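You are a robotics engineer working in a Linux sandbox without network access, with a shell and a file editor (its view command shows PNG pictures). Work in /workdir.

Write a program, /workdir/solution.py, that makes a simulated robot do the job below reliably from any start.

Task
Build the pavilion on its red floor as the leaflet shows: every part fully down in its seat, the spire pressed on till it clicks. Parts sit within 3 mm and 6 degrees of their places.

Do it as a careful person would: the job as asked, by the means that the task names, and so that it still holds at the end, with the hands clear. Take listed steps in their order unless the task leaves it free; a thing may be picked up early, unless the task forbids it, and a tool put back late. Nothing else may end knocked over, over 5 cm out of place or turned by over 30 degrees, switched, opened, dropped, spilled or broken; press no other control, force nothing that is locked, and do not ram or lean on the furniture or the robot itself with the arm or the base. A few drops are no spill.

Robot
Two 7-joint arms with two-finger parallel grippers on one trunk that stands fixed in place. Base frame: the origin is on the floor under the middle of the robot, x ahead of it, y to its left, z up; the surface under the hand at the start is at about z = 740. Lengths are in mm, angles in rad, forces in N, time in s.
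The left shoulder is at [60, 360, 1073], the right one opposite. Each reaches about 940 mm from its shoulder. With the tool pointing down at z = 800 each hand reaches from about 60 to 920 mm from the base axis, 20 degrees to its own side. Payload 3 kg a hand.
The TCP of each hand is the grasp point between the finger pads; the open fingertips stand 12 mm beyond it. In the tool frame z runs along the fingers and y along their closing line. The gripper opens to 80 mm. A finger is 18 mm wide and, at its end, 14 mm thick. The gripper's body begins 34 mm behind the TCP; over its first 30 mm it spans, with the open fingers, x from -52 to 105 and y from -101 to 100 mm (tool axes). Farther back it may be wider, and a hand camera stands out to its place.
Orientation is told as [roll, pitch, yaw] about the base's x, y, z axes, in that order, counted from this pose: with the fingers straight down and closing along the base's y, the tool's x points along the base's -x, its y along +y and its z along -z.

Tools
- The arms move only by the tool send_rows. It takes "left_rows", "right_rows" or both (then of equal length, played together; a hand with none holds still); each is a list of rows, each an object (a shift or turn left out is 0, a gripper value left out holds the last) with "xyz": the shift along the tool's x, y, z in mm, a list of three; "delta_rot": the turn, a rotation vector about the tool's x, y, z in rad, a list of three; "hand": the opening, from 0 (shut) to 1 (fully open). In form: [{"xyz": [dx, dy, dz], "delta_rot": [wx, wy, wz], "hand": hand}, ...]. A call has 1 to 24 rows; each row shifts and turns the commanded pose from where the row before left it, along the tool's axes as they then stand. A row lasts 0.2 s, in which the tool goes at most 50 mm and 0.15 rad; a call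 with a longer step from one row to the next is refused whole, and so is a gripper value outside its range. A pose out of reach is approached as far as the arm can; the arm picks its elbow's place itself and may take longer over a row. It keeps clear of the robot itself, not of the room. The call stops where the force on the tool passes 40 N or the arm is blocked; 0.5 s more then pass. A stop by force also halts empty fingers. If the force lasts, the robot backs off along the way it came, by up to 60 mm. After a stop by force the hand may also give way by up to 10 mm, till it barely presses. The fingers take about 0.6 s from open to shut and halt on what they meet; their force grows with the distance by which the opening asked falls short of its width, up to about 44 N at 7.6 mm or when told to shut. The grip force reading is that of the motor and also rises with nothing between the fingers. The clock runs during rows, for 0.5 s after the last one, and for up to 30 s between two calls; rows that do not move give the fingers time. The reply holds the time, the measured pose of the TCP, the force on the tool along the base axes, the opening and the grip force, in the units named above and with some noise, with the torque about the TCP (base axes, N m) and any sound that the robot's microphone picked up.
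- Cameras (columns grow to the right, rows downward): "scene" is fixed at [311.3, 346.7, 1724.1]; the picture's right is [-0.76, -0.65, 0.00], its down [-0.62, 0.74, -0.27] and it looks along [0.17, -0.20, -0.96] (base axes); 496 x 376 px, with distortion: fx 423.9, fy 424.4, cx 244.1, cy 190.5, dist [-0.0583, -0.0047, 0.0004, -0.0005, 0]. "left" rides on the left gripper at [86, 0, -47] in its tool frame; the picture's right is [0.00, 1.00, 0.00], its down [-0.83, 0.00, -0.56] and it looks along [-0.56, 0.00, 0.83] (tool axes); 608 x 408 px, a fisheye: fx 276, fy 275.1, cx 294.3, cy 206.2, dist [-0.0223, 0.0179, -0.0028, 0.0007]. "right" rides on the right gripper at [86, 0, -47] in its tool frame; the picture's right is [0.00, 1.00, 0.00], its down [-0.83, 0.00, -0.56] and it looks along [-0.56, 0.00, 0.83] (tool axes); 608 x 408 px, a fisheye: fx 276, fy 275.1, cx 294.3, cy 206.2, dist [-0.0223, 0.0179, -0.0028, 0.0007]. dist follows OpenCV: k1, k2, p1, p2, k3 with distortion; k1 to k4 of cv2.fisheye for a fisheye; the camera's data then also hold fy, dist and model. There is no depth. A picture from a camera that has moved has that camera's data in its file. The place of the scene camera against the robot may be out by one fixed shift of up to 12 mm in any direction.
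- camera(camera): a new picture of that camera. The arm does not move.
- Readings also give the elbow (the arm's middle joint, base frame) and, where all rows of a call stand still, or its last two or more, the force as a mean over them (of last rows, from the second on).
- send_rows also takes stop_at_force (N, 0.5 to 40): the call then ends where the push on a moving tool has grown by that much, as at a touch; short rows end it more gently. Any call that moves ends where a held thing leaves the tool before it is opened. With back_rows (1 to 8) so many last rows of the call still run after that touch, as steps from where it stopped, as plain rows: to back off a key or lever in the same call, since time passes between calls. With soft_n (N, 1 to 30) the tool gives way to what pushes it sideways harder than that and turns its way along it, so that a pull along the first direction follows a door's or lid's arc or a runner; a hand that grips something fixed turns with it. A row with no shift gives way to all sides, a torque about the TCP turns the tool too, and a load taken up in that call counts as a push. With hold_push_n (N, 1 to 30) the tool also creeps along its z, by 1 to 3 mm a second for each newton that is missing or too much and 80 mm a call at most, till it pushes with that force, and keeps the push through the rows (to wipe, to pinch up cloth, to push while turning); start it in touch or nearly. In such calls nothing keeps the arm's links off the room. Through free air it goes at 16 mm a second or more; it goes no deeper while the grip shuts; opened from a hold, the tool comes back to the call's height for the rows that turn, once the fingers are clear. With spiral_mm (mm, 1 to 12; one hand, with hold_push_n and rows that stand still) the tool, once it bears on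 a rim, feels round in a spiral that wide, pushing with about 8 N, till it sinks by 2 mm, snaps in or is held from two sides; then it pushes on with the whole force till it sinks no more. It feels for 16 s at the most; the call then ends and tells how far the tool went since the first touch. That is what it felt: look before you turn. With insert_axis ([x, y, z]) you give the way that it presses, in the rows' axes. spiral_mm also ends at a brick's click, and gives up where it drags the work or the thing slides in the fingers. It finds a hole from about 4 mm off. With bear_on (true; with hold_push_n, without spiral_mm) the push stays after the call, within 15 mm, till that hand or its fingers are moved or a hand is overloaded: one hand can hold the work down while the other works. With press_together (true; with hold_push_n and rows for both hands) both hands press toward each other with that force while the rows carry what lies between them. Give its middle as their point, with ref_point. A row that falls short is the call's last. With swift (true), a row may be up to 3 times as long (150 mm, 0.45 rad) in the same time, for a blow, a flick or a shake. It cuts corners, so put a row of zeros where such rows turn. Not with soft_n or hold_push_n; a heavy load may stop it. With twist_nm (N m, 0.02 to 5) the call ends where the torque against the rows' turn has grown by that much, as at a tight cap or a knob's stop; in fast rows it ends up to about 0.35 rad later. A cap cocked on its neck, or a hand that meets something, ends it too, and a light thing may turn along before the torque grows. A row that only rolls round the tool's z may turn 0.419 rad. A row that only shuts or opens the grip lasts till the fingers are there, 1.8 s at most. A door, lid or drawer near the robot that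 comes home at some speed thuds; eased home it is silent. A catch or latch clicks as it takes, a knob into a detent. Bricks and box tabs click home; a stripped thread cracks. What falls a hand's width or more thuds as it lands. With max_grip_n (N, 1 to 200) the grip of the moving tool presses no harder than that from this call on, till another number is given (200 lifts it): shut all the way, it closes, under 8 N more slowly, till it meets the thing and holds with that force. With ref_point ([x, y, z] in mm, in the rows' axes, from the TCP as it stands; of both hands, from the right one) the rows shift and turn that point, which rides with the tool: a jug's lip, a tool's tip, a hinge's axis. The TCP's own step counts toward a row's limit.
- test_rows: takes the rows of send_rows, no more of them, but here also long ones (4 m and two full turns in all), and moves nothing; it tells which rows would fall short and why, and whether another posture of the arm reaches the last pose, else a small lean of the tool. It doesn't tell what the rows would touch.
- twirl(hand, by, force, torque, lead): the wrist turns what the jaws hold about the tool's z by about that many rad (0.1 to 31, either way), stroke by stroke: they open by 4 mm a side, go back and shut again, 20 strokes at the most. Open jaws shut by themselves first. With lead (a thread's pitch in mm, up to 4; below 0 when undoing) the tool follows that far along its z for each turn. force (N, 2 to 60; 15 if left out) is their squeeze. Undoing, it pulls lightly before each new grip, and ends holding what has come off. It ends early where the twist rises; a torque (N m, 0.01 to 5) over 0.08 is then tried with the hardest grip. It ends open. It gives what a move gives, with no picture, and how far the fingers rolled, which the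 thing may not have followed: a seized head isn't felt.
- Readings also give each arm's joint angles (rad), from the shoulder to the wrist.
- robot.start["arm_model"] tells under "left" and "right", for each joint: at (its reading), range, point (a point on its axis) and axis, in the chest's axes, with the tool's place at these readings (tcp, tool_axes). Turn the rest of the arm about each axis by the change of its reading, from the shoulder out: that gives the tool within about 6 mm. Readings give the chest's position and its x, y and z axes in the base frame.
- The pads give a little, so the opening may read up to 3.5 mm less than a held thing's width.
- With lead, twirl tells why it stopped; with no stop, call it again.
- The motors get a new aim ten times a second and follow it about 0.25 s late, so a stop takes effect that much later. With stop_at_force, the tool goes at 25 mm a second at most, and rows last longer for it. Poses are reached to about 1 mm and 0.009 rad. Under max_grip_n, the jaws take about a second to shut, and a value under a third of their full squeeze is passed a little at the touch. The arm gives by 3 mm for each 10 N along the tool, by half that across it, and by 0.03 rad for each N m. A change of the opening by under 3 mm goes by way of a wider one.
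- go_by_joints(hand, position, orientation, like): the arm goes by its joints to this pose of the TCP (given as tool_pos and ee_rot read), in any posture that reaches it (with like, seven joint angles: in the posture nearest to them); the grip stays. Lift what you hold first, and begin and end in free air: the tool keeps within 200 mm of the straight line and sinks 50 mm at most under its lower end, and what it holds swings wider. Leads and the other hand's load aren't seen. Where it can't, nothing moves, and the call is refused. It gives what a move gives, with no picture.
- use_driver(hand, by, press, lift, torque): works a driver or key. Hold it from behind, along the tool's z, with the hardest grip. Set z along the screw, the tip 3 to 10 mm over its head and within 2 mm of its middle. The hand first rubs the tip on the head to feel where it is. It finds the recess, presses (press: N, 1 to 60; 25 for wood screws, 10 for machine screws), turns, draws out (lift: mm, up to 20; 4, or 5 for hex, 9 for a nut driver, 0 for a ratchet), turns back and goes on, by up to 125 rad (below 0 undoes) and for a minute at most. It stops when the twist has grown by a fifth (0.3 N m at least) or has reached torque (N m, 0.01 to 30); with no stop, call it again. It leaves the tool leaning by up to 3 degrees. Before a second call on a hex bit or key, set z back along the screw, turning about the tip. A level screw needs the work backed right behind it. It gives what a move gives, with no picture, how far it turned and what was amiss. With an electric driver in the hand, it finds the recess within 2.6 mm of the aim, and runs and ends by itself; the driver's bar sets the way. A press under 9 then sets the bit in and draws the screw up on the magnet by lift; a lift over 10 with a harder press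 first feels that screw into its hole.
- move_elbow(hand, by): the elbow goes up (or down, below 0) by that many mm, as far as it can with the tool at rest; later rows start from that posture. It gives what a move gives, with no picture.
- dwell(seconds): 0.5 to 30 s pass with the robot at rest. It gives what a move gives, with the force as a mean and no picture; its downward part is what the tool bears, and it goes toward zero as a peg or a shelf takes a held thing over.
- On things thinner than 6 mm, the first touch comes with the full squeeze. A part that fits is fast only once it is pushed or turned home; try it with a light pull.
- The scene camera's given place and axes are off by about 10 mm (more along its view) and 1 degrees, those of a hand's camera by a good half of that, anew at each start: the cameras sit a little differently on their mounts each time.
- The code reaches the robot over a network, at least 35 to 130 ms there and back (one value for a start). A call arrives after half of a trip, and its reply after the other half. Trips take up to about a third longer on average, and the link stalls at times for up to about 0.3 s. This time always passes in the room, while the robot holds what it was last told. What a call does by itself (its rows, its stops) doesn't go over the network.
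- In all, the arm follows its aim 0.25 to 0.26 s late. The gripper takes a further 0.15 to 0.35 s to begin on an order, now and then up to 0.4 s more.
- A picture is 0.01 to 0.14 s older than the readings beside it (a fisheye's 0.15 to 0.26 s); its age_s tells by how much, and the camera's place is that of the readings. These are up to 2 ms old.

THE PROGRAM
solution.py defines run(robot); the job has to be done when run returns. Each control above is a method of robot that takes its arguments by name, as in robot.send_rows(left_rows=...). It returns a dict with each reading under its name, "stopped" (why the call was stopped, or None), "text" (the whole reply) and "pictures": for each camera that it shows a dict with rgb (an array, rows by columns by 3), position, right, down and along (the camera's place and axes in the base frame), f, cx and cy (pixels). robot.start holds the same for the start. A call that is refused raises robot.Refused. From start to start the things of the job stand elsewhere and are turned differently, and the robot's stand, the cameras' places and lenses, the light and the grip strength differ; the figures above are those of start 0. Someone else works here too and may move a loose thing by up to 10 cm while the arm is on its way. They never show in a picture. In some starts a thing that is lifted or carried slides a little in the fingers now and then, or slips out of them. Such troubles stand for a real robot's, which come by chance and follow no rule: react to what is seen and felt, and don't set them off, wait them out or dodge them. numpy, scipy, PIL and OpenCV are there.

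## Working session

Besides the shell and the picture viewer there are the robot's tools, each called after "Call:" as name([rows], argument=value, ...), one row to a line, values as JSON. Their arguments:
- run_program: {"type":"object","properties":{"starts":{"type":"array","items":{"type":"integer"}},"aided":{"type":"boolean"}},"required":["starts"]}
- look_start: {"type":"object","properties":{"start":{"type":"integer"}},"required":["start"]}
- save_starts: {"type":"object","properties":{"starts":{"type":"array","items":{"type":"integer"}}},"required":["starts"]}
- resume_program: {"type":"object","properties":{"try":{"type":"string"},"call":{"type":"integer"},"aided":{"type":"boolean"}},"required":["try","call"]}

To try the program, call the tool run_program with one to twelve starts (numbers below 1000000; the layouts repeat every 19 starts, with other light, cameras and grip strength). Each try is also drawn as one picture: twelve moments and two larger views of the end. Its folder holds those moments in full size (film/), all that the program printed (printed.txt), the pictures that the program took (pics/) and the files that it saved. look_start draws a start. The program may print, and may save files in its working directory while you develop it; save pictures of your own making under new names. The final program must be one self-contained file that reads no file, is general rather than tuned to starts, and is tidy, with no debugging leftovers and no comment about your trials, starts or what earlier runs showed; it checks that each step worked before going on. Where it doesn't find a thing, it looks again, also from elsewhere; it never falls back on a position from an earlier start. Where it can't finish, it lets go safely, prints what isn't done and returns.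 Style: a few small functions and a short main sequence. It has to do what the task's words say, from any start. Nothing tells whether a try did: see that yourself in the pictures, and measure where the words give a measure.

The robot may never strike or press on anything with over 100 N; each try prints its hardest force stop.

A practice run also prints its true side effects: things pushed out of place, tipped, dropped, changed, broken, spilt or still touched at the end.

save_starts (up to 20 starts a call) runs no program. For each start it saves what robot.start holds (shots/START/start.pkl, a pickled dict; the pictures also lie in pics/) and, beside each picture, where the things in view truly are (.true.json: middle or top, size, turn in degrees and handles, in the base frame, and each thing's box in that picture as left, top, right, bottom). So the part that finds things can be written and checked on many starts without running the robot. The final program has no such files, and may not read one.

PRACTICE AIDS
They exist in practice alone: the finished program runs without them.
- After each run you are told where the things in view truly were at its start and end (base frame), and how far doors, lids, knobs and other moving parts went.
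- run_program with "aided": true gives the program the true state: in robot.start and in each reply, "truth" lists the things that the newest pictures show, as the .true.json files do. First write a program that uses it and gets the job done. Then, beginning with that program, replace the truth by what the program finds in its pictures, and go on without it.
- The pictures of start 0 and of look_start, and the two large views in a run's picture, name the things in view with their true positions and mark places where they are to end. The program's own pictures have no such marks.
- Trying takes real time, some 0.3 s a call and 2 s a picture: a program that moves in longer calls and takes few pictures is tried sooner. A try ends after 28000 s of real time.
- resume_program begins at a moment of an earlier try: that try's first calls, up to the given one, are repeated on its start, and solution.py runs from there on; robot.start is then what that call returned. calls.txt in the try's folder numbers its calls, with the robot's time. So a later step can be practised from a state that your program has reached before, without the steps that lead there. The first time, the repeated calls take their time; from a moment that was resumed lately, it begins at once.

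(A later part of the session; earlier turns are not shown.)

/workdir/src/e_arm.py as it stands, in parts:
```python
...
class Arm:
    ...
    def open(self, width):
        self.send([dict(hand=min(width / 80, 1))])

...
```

```bash
cd /workdir && cat dev/lib.py dev/sum.py dev/resume.py dev/t20.py dev/t23.py dev/t27.py dev/t28.py; ls runs | tail -30
```

```text
import glob, pickle, time, sys, os
exec(''.join(open(f).read() for f in sorted(glob.glob('/workdir/src/[a-y]*_*.py'))))
sys.path.insert(0,'/workdir/dev')
from mont import mont
np.set_printoptions(precision=2, suppress=True, linewidth=190)
def load(f): return pickle.load(open(f,'rb'))
def calpose(c): return pose(c[:3], np.radians(c[3:]))
CAL0 = calpose([3.905,3.785,14.582,0.071,0.589,0.084]); CAL0R = calpose([0.395,-2.135,10.495,0.27,0.709,-0.379])
def view(f, mount=np.eye(4), tint=(1,1,1)):
    p=load(f); v=View(p,p['w'],mount,tint); v.pic=p; return v
def six(T): return np.r_[T[:3,3], np.degrees(turn_of(T))]
def draw(v, items, s=3, crop=True, size=None, hiders=()):
    im=v.pic['rgb'] if hasattr(v,'pic') else (v.rgb.clip(0,1)*255).astype(np.uint8)
    P=[v.project(carry(T,outline(v,sh,T,hiders)[0])) for sh,T in items]
    A=np.vstack(P)
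    H,W=im.shape[:2]
    if crop and len(A): lo=np.maximum(A.min(0)-15,0).astype(int); hi=np.minimum(A.max(0)+15,[W,H]).astype(int)
    else: lo=np.zeros(2,int); hi=np.array([W,H])
    if size: s=size/(hi-lo).max()
    im=cv2.resize(im[lo[1]:hi[1],lo[0]:hi[0]],None,fx=s,fy=s,interpolation=cv2.INTER_CUBIC)
    for k,p in enumerate(P):
        for u in (p-lo+.5)*s-.5: cv2.circle(im,tuple(np.round(u).astype(int)),1,[(0,255,0),(0,255,255),(255,0,255),(60,60,255)][k%4],-1)
    return np.ascontiguousarray(im[::-1,::-1])
KINDS={k.name:k for k in (FLOOR,BLOCK,URN,RAILING,PILLAR,ROOF,DOME,SPIRE)}
def rv(run,n):
    d=glob.glob('/workdir/runs/%03d_start*'%run)[0] if isinstance(run,int) else glob.glob('/workdir/runs/'+run+'*')[0]
    p=load(d+'/v%03d.pkl'%n); p['rgb']=cv2.imdecode(p['rgb'],1)
    v=View(p,p['w'],p['mount'],p['tint']); v.pic=p; v.things=[(KINDS[a],T,h) for a,T,h in p['things']]; return v
def hid(v,i): return [(k.shape,T) for j,(k,T,h) in enumerate(v.things) if j!=i]
def show(ims,cols=2,out='/tmp/v/a.png'):
    H=max(i.shape[0] for i in ims); W=max(i.shape[1] for i in ims)
    ims=[np.pad(i,((0,H-i.shape[0]+3),(0,W-i.shape[1]+3),(0,0))) for i in ims]; ims+=[ims[0]*0]*(-len(ims)%cols)
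    cv2.imwrite(out,np.vstack([np.hstack(ims[i:i+cols]) for i in range(0,len(ims),cols)])[...,::-1])
def overlay(v,idx,poses=None,size=700,focus=None,pad=15):
    im=v.pic['rgb']; poses=poses or {}
    P=[v.project(carry(poses.get(i,v.things[i][1]),outline(v,v.things[i][0].shape,poses.get(i,v.things[i][1]),hid(v,i))[0])) for i in idx]
    A=np.vstack(P if focus is None else [P[focus]]); H,W=im.shape[:2]
    if len(A)==0: A=np.array([[0,0],[W,H]])
    lo=np.maximum(A.min(0)-pad,0).astype(int); hi=np.minimum(A.max(0)+pad,[W,H]).astype(int); s=size/(hi-lo).max()
    im=cv2.resize(im[lo[1]:hi[1],lo[0]:hi[0]],None,fx=s,fy=s,interpolation=cv2.INTER_CUBIC)
    for k,p in enumerate(P):
        for u in (p-lo+.5)*s-.5: cv2.circle(im,tuple(np.round(u).astype(int)),1,[(0,255,0),(0,255,255),(255,0,255),(60,60,255)][k%4],-1)
    return np.ascontiguousarray(im[::-1,::-1])
class FakeRobot: pass
def world(k):
    W=load(f'/workdir/data/world{k}.pkl'); r=FakeRobot(); r.start=load(f'/workdir/shots/{k}/start.pkl'); s=Site(r)
    s.table,s.fixed=W['table'],[Box(*b) for b in W['fixed']]
    for t in s.things[:6]: t.place=W[t.kind.name]
    return s
def plan(s,size=1.):
    im=np.full((int(520*size),int(800*size),3),255,np.uint8)
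    def px(p): return (int((680-p[1])*size*.8),int((1000-p[0])*size*.8))
    def poly(P,c,t=1): cv2.polylines(im,[cv2.convexHull(np.array([px(p) for p in P]))],True,c,t)
    for T,h,_ in s.fixed[1:]:
        P=carry(T,np.array(list(product(*[(-a,a) for a in h])))); poly(P,(150,150,150))
    for t in s.things:
        for T,h,_ in t.boxes[:1]: poly(carry(T,np.array(list(product(*[(-a,a) for a in h])))),dict(floor=(220,0,0),roof=(220,0,220),dome=(200,200,0),railing=(200,200,0),urn=(0,160,160),spire=(120,60,0)).get(t.kind.name,(0,0,0)),2)
    return im,poly
def resid(v,i,T,size=480,pad=25):
    k=v.things[i][0]; pts,nrm,col,sz=outline(v,k.shape,T,hid(v,i)); px=v.project(carry(T,pts)); off,st=nearest_edges(v,px,nrm,col,4)
    im=v.pic['rgb']; H,W=im.shape[:2]; lo=np.maximum(px.min(0)-pad,0).astype(int); hi=np.minimum(px.max(0)+pad,[W,H]).astype(int); s=size/(hi-lo).max()
    im=cv2.resize(im[lo[1]:hi[1],lo[0]:hi[0]],None,fx=s,fy=s,interpolation=cv2.INTER_CUBIC); im=(255*(im/255.)**.7).astype(np.uint8)
    for p,n,o,w in zip(px,nrm,off,st):
        a=tuple(np.round((p-lo+.5)*s-.5).astype(int)); b=tuple(np.round((p+n*o-lo+.5)*s-.5).astype(int))
        if w>.25: cv2.line(im,a,b,(255,0,255),1)
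        cv2.circle(im,a,1,(0,255,0) if w>.25 else (0,0,255),-1)
    return np.ascontiguousarray(im[::-1,::-1])
def site_of(v):
    st=v.pic['state']; r=FakeRobot(); r.start=st['start']; s=Site(r); s.table,s.fixed,s.arm.mount,s.arm.tint=st['table'],[Box(*b) for b in st['fixed']],st['mount'],st['tint']
    for t,(name,place,sup) in zip(s.things,st['things']): t.place,t.support=place,s.arm if sup=='arm' else None if sup is None else s.things[sup]
    for t,x in zip(s.things,st['seen']): t.first=x[1]
    s.arm.pose=v.tool; return s
import sys,glob,re
for pat in sys.argv[1:]:
  for d in sorted(glob.glob('/workdir/runs/'+pat+'*')):
    try: L=open(d+'/log.txt').read().split('\n')
    except: continue
    out=[]; cur=None
    for l in L:
        w=l.split()
        if len(w)<2: continue
        if w[1]=='GRIP': cur=dict(n=w[2][:2],p=0,s=[],t=[],z=''); out.append(cur)
        elif cur is None:
            if w[1]=='TROUBLE': out.append(dict(n='!'+' '.join(w[2:]),p=0,s=[],t=[],z=''))
        elif w[1]=='PROBE': cur['p']+=1
        elif 'SLID' in l: cur['s'].append(','.join(re.search(r'SLID \[(.*?)\]',l)[1].split()))
        elif w[1]=='TROUBLE': cur['t'].append(' '.join(w[2:]))
        elif w[1]=='misfit': cur['z']=w[3]
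    print(d.split('/')[-1], ' '.join('%s%d'%(c['n'],c['p'])+('z'+c['z'] if c['p'] and abs(float(c['z']))>1.5 else '')+''.join('[%s]'%s for s in c['s'])+''.join('<%s>'%t for t in c['t']) for c in out))
import sys,glob,pickle,base64,zlib
run,n,snip=sys.argv[1:4]
d=glob.glob('/workdir/runs/'+run+'*')[0]
st=pickle.load(open(d+'/v%03d.pkl'%int(n),'rb'))['state']
src=''.join(open(f).read() for f in sorted(glob.glob('/workdir/src/[a-z]*_*.py')))
src+='\nimport base64,zlib\n_STATE=%r\n'%base64.b64encode(zlib.compress(pickle.dumps(st)))
src+='def run(robot):\n    try: _go(robot)\n    except Trouble: pass\n    finally: _done()\ndef _go(robot):\n    site=_restore(robot,pickle.loads(zlib.decompress(base64.b64decode(_STATE)))); arm=site.arm; T=site.things\n'+''.join('    '+l for l in open(snip))
open('/workdir/solution.py','w').write(src); print(d.split('/')[-1],'call',st['call'])
exec(open('/workdir/dev/lib.py').read())
for k in sys.argv[1:]:
    s=world(int(k)) if k.isdigit() else site_of(rv(k.split(':')[0],int(k.split(':')[1]))); out=[]; t0=time.time()
    for t in s.things:
        if t.first is None: t.first=t.pose
    for kind,sk,seats in STEPS:
        sup=next(t for t in s.things if t.kind is sk)
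        parts=sorted((t for t in s.things if t.kind is kind),key=lambda t:t.pose[1,3]); jobs=[(p,sup,q) for p,q in zip(parts,seats)]
        for j,(p,sup,q) in enumerate(jobs):
            if p.support is sup: continue
            if kind is RAILING:
                for b,sh in plan_room(s,jobs[j:]):
                    b.place=pose(sh)@b.place; out.append('DRAG %s %s c%.0f'%(b.kind.name,sh[:2].round(),s.clearance(b)))
            g,e=choose_grip(s,p,turned(kind,sup.pose@q)); out.append('%s %s%.1f'%(kind.name[:2],'**'*int(e>50),e)+('@%.1f'%-np.arcsin((g@DOWN)[2,0]))*int(abs(g[2,0])>.01)+'W'*int(span(kind,g)>60))
            p.place,p.support=q,sup
    print(k,' '.join(out),'%.0fs'%(time.time()-t0),flush=True)
exec(open('/workdir/dev/lib.py').read())
run=sys.argv[1]
txt=open(glob.glob('/workdir/runs/'+run+'*')[0]+'/printed.txt').read()
rows=re.findall(r'(\w+) (\[.*?\]) (\S+) (\S+) \[.*?\] views from (\d+)',txt)
S=[rv(run,n) for n in (31,32,33,34)]; site=site_of(S[0])
for name,c,yaw,tilt,n in rows:
    kind=KINDS[name]; c=np.array(eval(c)); t0=time.time(); part=[t for t in site.things if t.kind is kind and t.pose[0,3]>2000][0]
    area=PLAN[cKDTree(np.linspace(part.first[:2,3],c[:2],20)).query(PLAN)[0]<130]
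    points = np.array([np.c_[area, np.full(len(area), site.table + z)] for z in range(5, 200, 5)]).swapaxes(0, 1)
    spots=colour_spots(site,S,part,points); t1=time.time()
    print(name,c,yaw,tilt,'spots',[s.round().astype(int).tolist() for s in spots],'%.0fs'%(t1-t0))
    if not spots: continue
    s=min(spots,key=lambda s:np.linalg.norm(s-c)); V=[rv(run,int(n)+k) for k in range(3)]
    for fn in (standing_fits,toppled_fits):
        T,f=max(fn(site,V,part,s),key=FIT,default=(np.eye(4),0)); print('   ',carry(T,(0,0,kind.height/2)),'tilt %.0f head %.0f yaw %.0f fit %.2f %.0fs'%(np.degrees(tilt_of(T)),np.degrees(np.arctan2(T[1,2],T[0,2])),np.degrees(yaw_of(T)),f,time.time()-t1),flush=True); t1=time.time()
exec(open('/workdir/dev/lib.py').read())
def hp(T): return np.degrees(Rotation.from_matrix((T@DOWN)[:3,:3]).as_euler('xyz'))[::-1].round()
def chain(s,p,sup,q):
    out=[]; t0=time.time()
    for _ in range(4):
        seats=turned(p.kind,sup.pose@q); goals=next_goals(s,p,seats); g,e=choose_grip(s,p,goals)
        if e>=BLOCKED: out.append('BLOCKED'); break
        G=min(goals,key=lambda T:s.effort(T@g,min(span(p.kind,g)+8,80),s.obstacles(p)))
        out.append('%s e%.1f pick%s put%s'%('SEAT' if goals is seats else 'table%s t%.0f'%(G[:2,3].round(),np.degrees(tilt_of(G))),e,hp(p.pose@g),hp(G@g)))
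        if goals is seats: break
        p.put(G if tilt_of(G)>.7 else upright(*G[:2,3],s.table,yaw_of(G)),None)
    return ' -> '.join(out)+' %.0fs'%(time.time()-t0)
if __name__=='__main__':
  if sys.argv[1]=='real':
    s=site_of(rv('024_start25',124)); T=s.things
    T[5].put(pose((599.5,6.7,749.6),np.radians((-105.2,-63.1,-76.7))),None); print(chain(s,T[5],T[4],upright(z=50.6)))
  else:
    rng=np.random.default_rng(int(sys.argv[1]))
    for k in rng.permutation(19)[:int(sys.argv[2])]:
      for name,tilt in (('urn',87),('railing',90),('pillar',90),('dome',122),('spire',108)):
        s=world(k)
        for t in s.things: t.first=t.pose
        for kind,sk,seats in STEPS:
            sup=next(t for t in s.things if t.kind is sk); parts=sorted((t for t in s.things if t.kind is kind),key=lambda t:t.pose[1,3])
            if kind.name==name:
                j=rng.integers(len(parts))
                for p,q in list(zip(parts,seats))[:j]: p.place,p.support=q,sup
                p,q=parts[j],seats[j]; break
            for p,q in zip(parts,seats): p.place,p.support=q,sup
        a,b=p.pose[:2,3],(sup.pose@q)[:2,3]
        for _ in range(500):
            xy=a+(b-a)*rng.random()+rng.normal(0,45,2); L=upright(*xy,0,rng.uniform(0,6.28))@pose(turn=(0,np.radians(tilt),0))
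            p.put(L,None); p.put(raised(L,s.table-p.bottom),None)
            if gaps(s.obstacles(p)[1:],p.points).min()>2: break
        print(k,name,p.pose[:2,3].round(),'gap %.0f'%gaps(s.obstacles(p)[1:],p.points).min(),chain(s,p,sup,q),flush=True)
exec(open('/workdir/dev/lib.py').read())
for run in sys.argv[1:]:
    s=site_of(rv(run,9)); 
    if run=='026_start59': s=site_of(rv(run,14)); s.things[2].place=upright(461,137,740)
    V=[rv(run,n) for n in range(1,5)]
    for v in V: v.rgb=v.pic['rgb']/(255*np.float32(s.arm.tint)); v.mount=s.arm.mount
    out=[]
    for t in s.things[:6]:
        fam=[o for o in s.things if o.base is t]; shape=Shape()
        for o in fam: shape.add(o.kind.shape,inv(t.pose)@o.pose)
        C=candidates(V,t.kind,shape,s.table,s.hiders(*fam)); O=s.obstacles(*fam)
        good=[f for T,f in C if distance(T,t.pose)<6 and (t.kind.turns!=1 or T[:3,0]@t.pose[:3,0]>0)]
        bad=[f for T,f in C if distance(T,t.pose)>=6 and gaps(O,carry(T,[(0,0,10)])).min()>0]
        out.append('%s %.2f/%.2f'%(t.kind.name[:2],max(good,default=0),max(bad,default=0)))
    print(run[4:],' '.join(out),flush=True)
017_start3
018_start3
019_start3
020_start3
021_start19
021_start24
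021_start25
021_start27
021_start32
021_start36
022_start24
023_start36
024_start25
024_start46
024_start51
024_start55
025_start51
026_start57
026_start58
026_start59
026_start60
026_start61
026_start62
026_start63
026_start64
026_start66
026_start67
026_start68
026_start69
027_start61
```

```bash
cd /workdir && cat runs/027_start61/log.txt | head -30; cat runs/027_start61/printed.txt | head -20; grep -h -A3 -B3 "REFUSED" runs/*/log.txt | head -40; tail -25 runs/026_start63/log.txt; cat runs/026_start63/printed.txt | tail
```

```text
 416   swing [ 773.   -32.1 1049.4] err 0.9
 416   REFUSED go_by_joints it found no way there; nothing moved [0.19, 0.34, 0.0, 1.69, 0.21, 1.05, 1.85] [0.49, 0.88, 0.0, 0.84, 0.05, 1.23, -3.39]
 421 TROUBLE x
straight to [708.7 203.4 1049.4|132.3 -110.0 13.0] from [ 0.49  0.88  0.01  0.84  0.05  1.23 -3.39] want [0.19 0.34 0.   1.69 0.21 1.05 1.85]
0.16666666666666666 [ 0.43  0.71  0.04  1.12  0.06  1.12 -3.55] [301.6, 244.6, 1257.8] None
0.3333333333333333 [ 0.21  0.63  0.27  1.28 -0.06  1.08 -3.64] [300.8, 285.9, 1280.1] None
0.5 [-0.21  0.66  0.76  1.42 -0.36  1.08 -3.64] [308.4, 353.0, 1289.1] None
0.6666666666666666 [-0.53  0.8   1.16  1.5  -0.65  1.16 -3.64] [313.0, 422.6, 1270.4] None
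END 421.3 257
 416   swing [ 773.   -32.1 1049.4] err 0.9
 416   REFUSED go_by_joints it found no way there; nothing moved [0.19, 0.34, 0.0, 1.69, 0.21, 1.05, 1.85] [0.49, 0.88, 0.0, 0.84, 0.05, 1.23, -3.39]
 421 TROUBLE x
 456   swing [ 480. -100. 1080.] err 0.7
 460   swing [ 560.  330. 1050.] err 0.9
 460 find floor True [632.2 170.1 740.0|0.0 0.0 88.1]
 460 find block True [649.1 374.9 740.0|-0.0 -0.0 -104.9]
 460 find dome True [472.3 92.5 740.0|0.0 0.0 -0.1]
 460 find spire True [586.2 -3.5 740.0|0.0 0.0 0.0]
 460   spots [[667.0, -57.0, 775.0], [732.0, -90.0, 756.0], [823.0, 48.0, 823.0], [582.0, 18.0, 914.0]]
 473   swing [ 652.5 -110.3  935.2] err 0.0
 477   swing [612.3 -57.3 935.2] err 0.6
 481   swing [667.2  -2.3 935.2] err 0.2
 481    standing_fits [86, 87, 88] ('0.29', '[681.0 -75.7 740.0|0.0 0.0 -9.2]')
 481    toppled_fits [86, 87, 88]
 493   swing [676.5 -90.1 916.1] err 0.4
 497   swing [731.5 -35.1 916.1] err 0.4
 500   swing [722.2 -97.  924.9] err 0.4
 500    standing_fits [89, 90, 91] ('0.31', '[699.5 -101.0 740.0|0.0 0.0 -9.2]')
 500    toppled_fits [89, 90, 91] ('0.17', '[686.2 -100.0 738.5|0.7 8.9 -17.9]')
 512   swing [ 739.4   48.2 1024. ] err 0.4
 512    standing_fits [92] ('0.11', '[829.1 52.2 740.0|0.0 0.0 54.2]')
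 512    toppled_fits [92] ('0.37', '[849.4 83.8 829.2|146.3 -34.0 -81.2]')
 520   swing [ 567.5  -34.7 1073.5] err 0.6
 524   swing [ 527.2   18.3 1073.5] err 0.7
 528   swing [ 582.1   73.3 1073.5] err 0.1
 528    standing_fits [93, 94, 95] ('0.08', '[577.3 44.3 740.0|0.0 0.0 79.6]')
 528    toppled_fits [93, 94, 95] ('0.18', '[562.8 43.6 925.5|-8.2 80.3 -19.8]')
  File "solution.py", line 1389, in new
    r = old(*a, **k); after(r, *a, **k); return r
  File "solution.py", line 908, in colour_spots
    votes.append(sample(cv2.dilate(mask, np.ones((3, 3))), view.project(points)) > 0)
                 ~~~~~~^^^^^^^^^^^^^^^^^^^^^^^^^^^^^^^^^^^^^^^^^^^^^^^^^^^^^^^^^
  File "solution.py", line 310, in sample
    return cv2.remap(image, pixels[..., 0], pixels[..., 1], cv2.INTER_LINEAR, borderMode=cv2.BORDER_REPLICATE)
           ~~~~~~~~~^^^^^^^^^^^^^^^^^^^^^^^^^^^^^^^^^^^^^^^^^^^^^^^^^^^^^^^^^^^^^^^^^^^^^^^^^^^^^^^^^^^^^^^^^^
cv2.error: OpenCV(4.12.0) /io/opencv/modules/imgproc/src/imgwarp.cpp:1713: error: (-215:Assertion failed) dst.cols < SHRT_MAX && dst.rows < SHRT_MAX && src.cols < SHRT_MAX && src.rows < SHRT_MAX in function 'remap'
```

```bash
cd /workdir && grep -h "REPLY" runs/026*/log.txt | sed -E 's/^ *[0-9]+ +REPLY //; s/ F \[.*//' | sed -E 's/[0-9.]+/N/g' | sort | uniq -c | sort -rn | head -30
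```

```text
    100 the force on the tool changed by a []
     60 None ['hardest press of base, trunk or arm so far: N N']
      8 the force on the tool changed by a ['heard: snap']
      3 the held thing left the tool; the  []
      3 the force on the tool changed by a ['hardest press of base, trunk or arm so far: N N']
      1 the force on the tool changed by a ['heard: snap', 'hardest press of base, trunk or arm so far: N N']
      1 the arm was blocked; the commanded ['the left forearm leant on something, up to N N']
      1 the arm was blocked (forearm on so ['the left forearm leant on something, up to N N', 'hardest press of base, trunk or arm so far: N N']
```

```bash
cd /workdir && python3 - <<'E'
import glob,re,collections
D=collections.defaultdict(list)
for d in sorted(glob.glob('runs/02[46]*')):
    cur=None
    for l in open(d+'/log.txt'):
        w=l.split()
        if len(w)<3: continue
        if w[1]=='GRIP': cur=w[2]
        if w[1]=='closed': c=float(w[2]); D[cur].append(c)
        if w[1]=='REPLY' and 'changed by' in l and cur: D[cur+'_d'].append(round(float(w[-1])-c,1))
        if 'left the tool' in l: print(d,cur,c,l.strip())
for k,v in D.items(): print(k,min(v),max(v),sorted(v)[:3],sorted(v)[-3:])
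E
grep -n -B12 -A25 "TROUBLE" runs/026_start58/log.txt | head -120
```

```text
runs/024_start25 roof 51.8 461   REPLY the held thing left the tool; the  [] F [-0.4 -0.8  0.3] w 32.7
runs/024_start25 spire 16.3 642   REPLY the held thing left the tool; the  [] F [-0.2 -0.5  0. ] w 0.0
runs/026_start58 urn 35.5 88   REPLY the held thing left the tool; the  [] F [-0.6  0.2  0.1] w 5.8
runs/026_start62 dome 53.5 524   REPLY the held thing left the tool; the  [] F [-0.1  0.5 -1.3] w 8.7
runs/026_start68 roof 17.5 415   REPLY the held thing left the tool; the  [] F [ 0.  -0.2  0.4] w 51.8
urn 34.0 35.8 [34.0, 34.1, 34.2] [35.7, 35.7, 35.8]
urn_d -0.1 0.0 [-0.1, 0.0, 0.0] [0.0, 0.0, 0.0]
railing 9.4 10.0 [9.4, 9.5, 9.5] [9.9, 10.0, 10.0]
railing_d -0.2 0.3 [-0.2, -0.1, 0.0] [0.0, 0.0, 0.3]
pillar 17.1 18.3 [17.1, 17.1, 17.2] [18.1, 18.1, 18.3]
pillar_d 0.0 0.0 [0.0, 0.0, 0.0] [0.0, 0.0, 0.0]
roof 51.4 51.8 [51.4, 51.4, 51.5] [51.8, 51.8, 51.8]
roof_d 0.0 0.0 [0.0, 0.0, 0.0] [0.0, 0.0, 0.0]
dome 51.5 53.7 [51.5, 51.7, 51.7] [53.7, 53.7, 53.7]
dome_d -0.5 0.0 [-0.5, 0.0, 0.0] [0.0, 0.0, 0.0]
spire 15.5 16.6 [15.5, 15.8, 16.0] [16.4, 16.5, 16.6]
spire_d -0.8 0.0 [-0.8, -0.8, -0.1] [0.0, 0.0, 0.0]
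14-  37 find dome True [556.9 55.0 740.0|0.0 0.0 0.0]
15-  37 find spire True [574.7 -12.6 740.0|0.0 0.0 0.0]
16-  37 GRIP urn 0.0 at [459.9 260.5 740. ] tilt 0 h [ 0.  0. 47.] yaw,pitch [30. -0.  0.]
17-  70   swing [459.9 260.5 874. ] err 0.7
18-  70   v9 spot urn 0.83 d [ 0.3 -0.2  0.   0.   0.   0. ] [460.2 260.3 740. ]
19-  73   v10 spot urn 0.80 d [-0.2 -0.   0.   0.   0.   0. ] [460.  260.2 740. ]
20-  77   v11 spot urn 0.85 d [-0.   0.1  0.   0.   0.   0. ] [459.9 260.3 740. ]
21-  81   closed 35.5 [-0.6  0.5  0.3]
22-  81   v12 spot urn 0.91 d [0.  0.3 0.  0.  0.  0. ] [460.  260.7 740. ]
23-  84   v13 held urn
24-  88   REPLY the held thing left the tool; the  [] F [-0.6  0.2  0.1] w 5.8
25-  88   swing [656.7 223.4 864.7] err 0.7
26:  88 TROUBLE the urn slipped out of the fingers
27-  98   swing [ 480.  300. 1080.] err 0.4
28- 101   swing [ 480.  100. 1080.] err 1.2
29- 104   swing [ 480. -100. 1080.] err 0.9
30- 108   swing [ 560.  330. 1050.] err 1.3
31- 108 find floor True [656.2 223.5 740.0|0.0 0.0 37.8]
32- 108 find block True [622.5 435.2 740.0|-0.0 -0.0 -97.3]
33- 108 find roof True [764.5 -30.4 740.0|0.0 0.0 86.0]
34- 108 find dome True [556.6 55.3 740.0|0.0 0.0 -0.1]
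35- 108 find spire True [574.3 -12.3 740.0|0.0 0.0 -0.0]
36- 108   spots [[551.0, 323.0, 766.0], [537.0, 297.0, 816.0]]
37- 117   swing [536.8 270.  926. ] err 0.4
38- 121   swing [496.5 322.9 926. ] err 0.7
39- 126   swing [551.4 378.  926. ] err 0.4
40- 126    standing_fits [19, 20, 21] ('0.23', '[559.8 306.9 740.0|0.0 0.0 0.0]')
41- 126    toppled_fits [19, 20, 21] ('0.84', '[563.0 296.7 754.4|-53.2 -73.0 -57.6]')
42- 126 SEEK urn [563.  296.7 754.4] tilt 85
43- 126 GRIP urn 7.1 at [563.  296.7 754.4] tilt 85 h [ 1.9  0.  46.1] yaw,pitch [-72.2  29.2   0. ]
44- 159   swing [551.3 378.2 966.8] err 0.6
45- 161   swing [548.9 340.3 966.8] err 1.0
46- 162   swing [548.9 340.3 836.8] err 0.4
47- 162   v22 spot urn 0.99 d [ 0.4 -0.5  0.  -0.   0.  -0.3] [563.4 296.2 754.4]
48- 165   v23 spot urn 0.95 d [-0.2 -0.2  0.   0.  -0.   0. ] [563.1 296.  754.4]
49- 168   v24 spot urn 0.89 d [ 0.5  0.4  0.   0.  -0.  -0. ] [563.6 296.4 754.4]
50- 172   closed 35.6 [0.2 0.2 0.5]
51- 172   v25 spot urn 0.86 d [ 0.2 -1.3  0.  -0.   0.  -1.3] [563.8 295.1 754.4]
--
66- 206   spots [[462.0, 255.0, 765.0], [461.0, 239.0, 809.0]]
67- 212   swing [446.2 208.2 917.4] err 0.8
68- 216   swing [405.9 261.2 917.4] err 0.4
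69- 221   swing [460.9 316.2 917.4] err 0.5
70- 221    standing_fits [32, 33, 34] ('0.20', '[463.1 263.2 740.0|0.0 0.0 0.0]')
71- 221    toppled_fits [32, 33, 34] ('0.82', '[472.2 228.1 754.3|-53.2 -73.2 -57.4]')
72- 221 SEEK urn [472.2 228.1 754.3] tilt 86
73- 221 GRIP urn 4.1 at [472.2 228.1 754.3] tilt 86 h [ 0.  0. 47.] yaw,pitch [-72.  -16.9   0. ]
74- 247   swing [457.7 272.6 836.5] err 0.6
75- 247   v35 spot urn 0.92 d [ 0.1 -0.2  0.  -0.   0.  -0.1] [472.3 227.8 754.3]
76- 250   v36 spot urn 0.70 d [-0.2 -0.1  0.  -0.   0.  -0.4] [472.1 227.7 754.3]
77- 253   v37 spot urn 0.35 d [-3.2  4.6  0.   0.   0.  -2.2] [468.9 232.3 754.3]
78: 253 TROUBLE the urn is not where it was
79- 267   swing [ 480.  300. 1080.] err 0.4
80- 270   swing [ 480.  100. 1080.] err 0.6
81- 273   swing [ 480. -100. 1080.] err 0.5
82- 277   swing [ 560.  330. 1050.] err 0.3
83- 277 find floor True [656.1 223.3 740.0|0.0 0.0 37.8]
84- 277 find block True [622.5 435.0 740.0|-0.0 -0.0 -97.3]
85- 277 find roof True [765.0 -30.8 740.0|0.0 0.0 86.1]
86- 277 find dome True [556.8 55.0 740.0|0.0 0.0 -0.1]
87- 277 find spire True [574.6 -12.5 740.0|0.0 0.0 0.0]
88- 277   spots [[462.0, 255.0, 765.0], [458.0, 238.0, 813.0]]
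89- 282   swing [446.3 208.2 917.5] err 0.8
90- 286   swing [406.  261.2 917.5] err 0.6
91- 290   swing [461.  316.2 917.5] err 1.0
92- 290    standing_fits [42, 43, 44] ('0.20', '[463.0 263.3 740.0|0.0 0.0 0.0]')
93- 290    toppled_fits [42, 43, 44] ('0.82', '[472.1 228.1 754.1|-52.9 -73.0 -57.5]')
94- 290 SEEK urn [471.9 227.7 754.2] tilt 86
95- 290 GRIP urn 5.1 at [471.9 227.7 754.2] tilt 86 h [ 0.  0. 47.] yaw,pitch [-72.5 -16.9   0. ]
96- 313   swing [457.8 272.4 836.4] err 1.2
97- 313   v45 spot urn 0.93 d [ 0.3  0.2  0.  -0.   0.   0.3] [472.2 227.8 754.2]
98- 316   v46 spot urn 0.63 d [-0.1 -1.1  0.  -0.  -0.  -0.4] [472.1 226.8 754.2]
99- 319   v47 spot urn 0.47 d [-3.1 -0.8  0.   0.  -0.  -3.2] [469.  226.  754.2]
100: 319 TROUBLE the urn is not where it was
101- 333   swing [ 480.  300. 1080.] err 0.8
102- 335   swing [ 480.  100. 1080.] err 0.9
103- 338   swing [ 480. -100. 1080.] err 0.6
104- 341   swing [ 560.  330. 1050.] err 2.3
105- 341 find floor True [655.9 223.1 740.0|0.0 0.0 37.8]
106- 341 find block True [622.5 434.6 740.0|-0.0 -0.0 -97.3]
107- 341 find roof True [764.9 -30.9 740.0|0.0 0.0 86.1]
108- 341 find dome True [556.8 54.9 740.0|0.0 0.0 -0.1]
109- 341 find spire True [574.5 -12.6 740.0|0.0 0.0 0.0]
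110- 341   spots [[462.0, 255.0, 765.0], [459.0, 236.0, 812.0]]
111- 347   swing [446.2 208.1 917.6] err 1.1
112- 352   swing [405.9 261.1 917.6] err 0.2
113- 357   swing [460.9 316.1 917.6] err 0.2
114- 357    standing_fits [52, 53, 54] ('0.24', '[463.1 263.5 740.0|0.0 0.0 0.0]')
115- 357    toppled_fits [52, 53, 54] ('0.83', '[472.1 228.2 754.3|-53.1 -73.1 -57.4]')
116- 357 SEEK urn [472.1 228.2 754.3] tilt 85
117- 357 GRIP urn 6.0 at [472.1 228.2 754.3] tilt 85 h [ 0.  0. 47.] yaw,pitch [-71.9 -16.7   0. ]
118- 383   swing [457.6 272.8 836.7] err 0.7
119- 383   v55 spot urn 0.93 d [ 0.2 -0.2  0.  -0.  -0.  -0.2] [472.3 228.  754.3]
120- 386   v56 spot urn 0.74 d [-0.5  0.5  0.   0.  -0.  -0.2] [471.8 228.5 754.3]
121- 389   v57 spot urn 0.42 d [-2.7 -1.8  0.   0.  -0.  -3.3] [469.1 226.7 754.3]
122: 389 TROUBLE the urn is not where it was
123- 403   swing [ 480.  300. 1080.] err 0.5
124- 406   swing [ 480.  100. 1080.] err 0.9
125- 409   swing [ 480. -100. 1080.] err 0.5
126- 413   swing [ 560.  330. 1050.] err 0.9
127- 413 find floor True [656.2 223.2 740.0|0.0 0.0 37.8]
128- 413 find block True [622.6 434.9 740.0|-0.0 -0.0 -97.3]
129- 413 find roof True [765.2 -31.2 740.0|0.0 0.0 86.1]
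130- 413 find dome True [557.1 54.6 740.0|0.0 0.0 -0.0]
131- 413 find spire True [574.9 -13.1 740.0|0.0 0.0 0.0]
132- 413   spots [[462.0, 255.0, 765.0], [461.0, 238.0, 808.0]]
133- 419   swing [446.3 208.2 917.1] err 0.7
134- 423   swing [406.  261.2 917.1] err 0.8
135- 427   swing [460.9 316.2 917.1] err 0.1
136- 427    standing_fits [62, 63, 64] ('0.22', '[463.0 263.3 740.0|0.0 0.0 0.0]')
137- 427    toppled_fits [62, 63, 64] ('0.80', '[471.6 228.3 754.7|-52.9 -73.0 -57.5]')
138- 427 SEEK urn [471.4 228.3 754.8] tilt 85
139- 427 GRIP urn 7.0 at [471.4 228.3 754.8] tilt 85 h [ 0.  0. 47.] yaw,pitch [-72.4 -16.7  -0.1]
140- 452   swing [457.3 273.  837.2] err 0.7
141- 452   v65 spot urn 0.91 d [ 0.4  0.6  0.  -0.   0.   0.3] [471.8 228.9 754.8]
142- 455   v66 spot urn 0.82 d [-0.4  0.9  0.   0.  -0.   0. ] [471.5 229.8 754.8]
143- 458   v67 spot urn 0.61 d [-2.5  0.5  0.  -0.   0.  -2.8] [468.9 230.3 754.8]
144- 463   closed 35.7 [ 0.2 -0.4 -0.2]
145- 463   v68 spot urn 0.38 d [  2.8 -12.    0.   -0.   -0.   -3.6] [471.8 218.3 754.8]
146: 463 TROUBLE the grip on the urn failed
```

```bash
cd /workdir && grep -n -B8 -A8 "left the tool" runs/026_start68/log.txt | cut -c1-200; sed -n 51,66p runs/026_start58/log.txt | cut -c1-200;  grep -n -B6 -A12 "left the tool" runs/024_start25/log.txt | head -30 | cut -c1-200
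```

```text
190- 391   v72 spot pillar 0.73 d [ 0.2 -0.3  0.   0.   0.  -0.5] [406.7 235.1 753. ]
191- 391 GRIP roof 0.1 at [551.5 -43.2 740. ] tilt 0 h [ 0. -0. 29.] yaw,pitch [118.3  -0.    0. ]
192- 396   swing [405.8 235.3 978. ] err 0.9
193- 403   swing [551.5 -43.2 978. ] err 0.8
194- 405   swing [551.5 -43.2 848. ] err 0.7
195- 405   v73 spot roof 0.99 d [ 0.1  0.4  0.   0.   0.  -0. ] [551.6 -42.9 740. ]
196- 408   v74 spot roof 0.96 d [-0.1 -0.2  0.   0.   0.   0. ] [551.5 -43.  740. ]
197- 411   v75 spot roof 0.89 d [ 0.1 -0.1  0.   0.   0.   0. ] [551.6 -43.2 740. ]
198: 415   REPLY the held thing left the tool; the  [] F [ 0.  -0.2  0.4] w 51.8
199- 416   closed 51.8 [ 0.2  0.1 -0.4]
200- 416   v76 spot roof 0.90 d [ 0.1  0.3  0.   0.   0.  -0. ] [551.7 -42.9 740. ]
201- 420   v77 held roof
202- 425   swing [ 552.   -42.  1049.6] err 0.8
203- 433   swing [ 455.3  181.1 1049.6] err 0.8
204- 434   swing [455.3 181.1 958. ] err 1.1
205- 434   v78 held roof
206- 434   v78 spot floor 0.57 d [ 0.3 -0.7  0.   0.   0.  -0.1] [455.7 179.7 740. ]
 172   v25 spot urn 0.86 d [ 0.2 -1.3  0.  -0.   0.  -1.3] [563.8 295.1 754.4]
 175   v26 held urn
 178   swing [456.3 271.  800.3] err 0.6
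 178   v27 held urn
 183   REPLY the force on the tool changed by a [] F [ 0.3 -0.1  0.1] w 35.6
 186 SET DOWN [471.3 226.8 754.5]
 197   swing [ 480.  300. 1080.] err 0.8
 200   swing [ 480.  100. 1080.] err 0.1
 202   swing [ 480. -100. 1080.] err 0.5
 206   swing [ 560.  330. 1050.] err 0.7
 206 find floor True [656.2 223.3 740.0|0.0 0.0 37.8]
 206 find block True [622.6 435.0 740.0|-0.0 -0.0 -97.3]
 206 find roof True [764.8 -30.9 740.0|0.0 0.0 86.0]
 206 find dome True [556.7 54.9 740.0|0.0 0.0 -0.1]
 206 find spire True [574.4 -12.6 740.0|0.0 0.0 0.0]
 206   spots [[462.0, 255.0, 765.0], [461.0, 239.0, 809.0]]
217- 446   swing [745.5 -24.1 846.6] err 0.8
218- 446   v82 spot roof 0.98 d [ 0.2 -0.5  0.   0.   0.  -0.1] [745.6 -24.7 738.6]
219- 449   v83 spot roof 0.96 d [0.1 0.4 0.  0.  0.  0. ] [745.8 -24.3 738.6]
220- 452   v84 spot roof 0.92 d [-0.1 -0.   0.   0.   0.   0. ] [745.7 -24.3 738.6]
221- 457   closed 51.8 [-0.6  0.2  0.5]
222- 457   v85 spot roof 0.86 d [ 0.  -0.   0.   0.   0.   0.2] [745.7 -24.4 738.6]
223: 461   REPLY the held thing left the tool; the  [] F [-0.4 -0.8  0.3] w 32.7
224- 461 TROUBLE the roof slipped out of the fingers
225- 474   swing [ 480.  300. 1080.] err 0.3
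226- 477   swing [ 480.  100. 1080.] err 1.1
227- 480   swing [ 480. -100. 1080.] err 1.0
228- 483   swing [ 560.  330. 1050.] err 2.6
229- 483 find floor True [630.1 171.5 738.6|0.0 0.0 88.3]
230- 483 find block True [647.8 374.8 738.6|-0.0 -0.0 -104.7]
231- 483 find dome True [472.0 92.9 738.6|0.0 0.0 -0.0]
232- 483 find spire True [586.0 -2.8 738.6|0.0 0.0 0.0]
233- 483   spots [[702.0, 3.0, 775.0], [728.0, -74.0, 759.0], [631.0, 24.0, 856.0], [823.0, 35.0, 779.0]]
234- 506   swing [691.3 -25.4 921.4] err 1.1
235- 511   swing [746.2  29.6 921.4] err 0.8
--
293- 626   v112 spot spire 1.00 d [ 0.2 -0.5  0.   0.   0.  -0. ] [586.2  -3.3 738.6]
294- 628   v113 spot spire 0.98 d [ 0.3  0.6  0.   0.   0.  -0. ] [586.6  -2.8 738.6]
295- 632   v114 spot spire 0.97 d [-0.3 -0.   0.   0.   0.  -0. ] [586.2  -2.8 738.6]
296- 636   closed 16.3 [ 0.1 -0.6  0.6]
297- 636   v115 spot spire 1.00 d [-0.5  0.6  0.   0.   0.  -0. ] [585.8  -2.2 738.6]
298- 639   v116 held spire SLID [ 0.4 -0.   3.7] [-0.   0.7  0. ]
299: 642   REPLY the held thing left the tool; the  [] F [-0.2 -0.5  0. ] w 0.0
300- 642   swing [585.5  -1.1 945.2] err 129.9
301- 642 TROUBLE the arm was stopped on its way
302- 655   swing [ 480.  300. 1080.] err 0.6
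```

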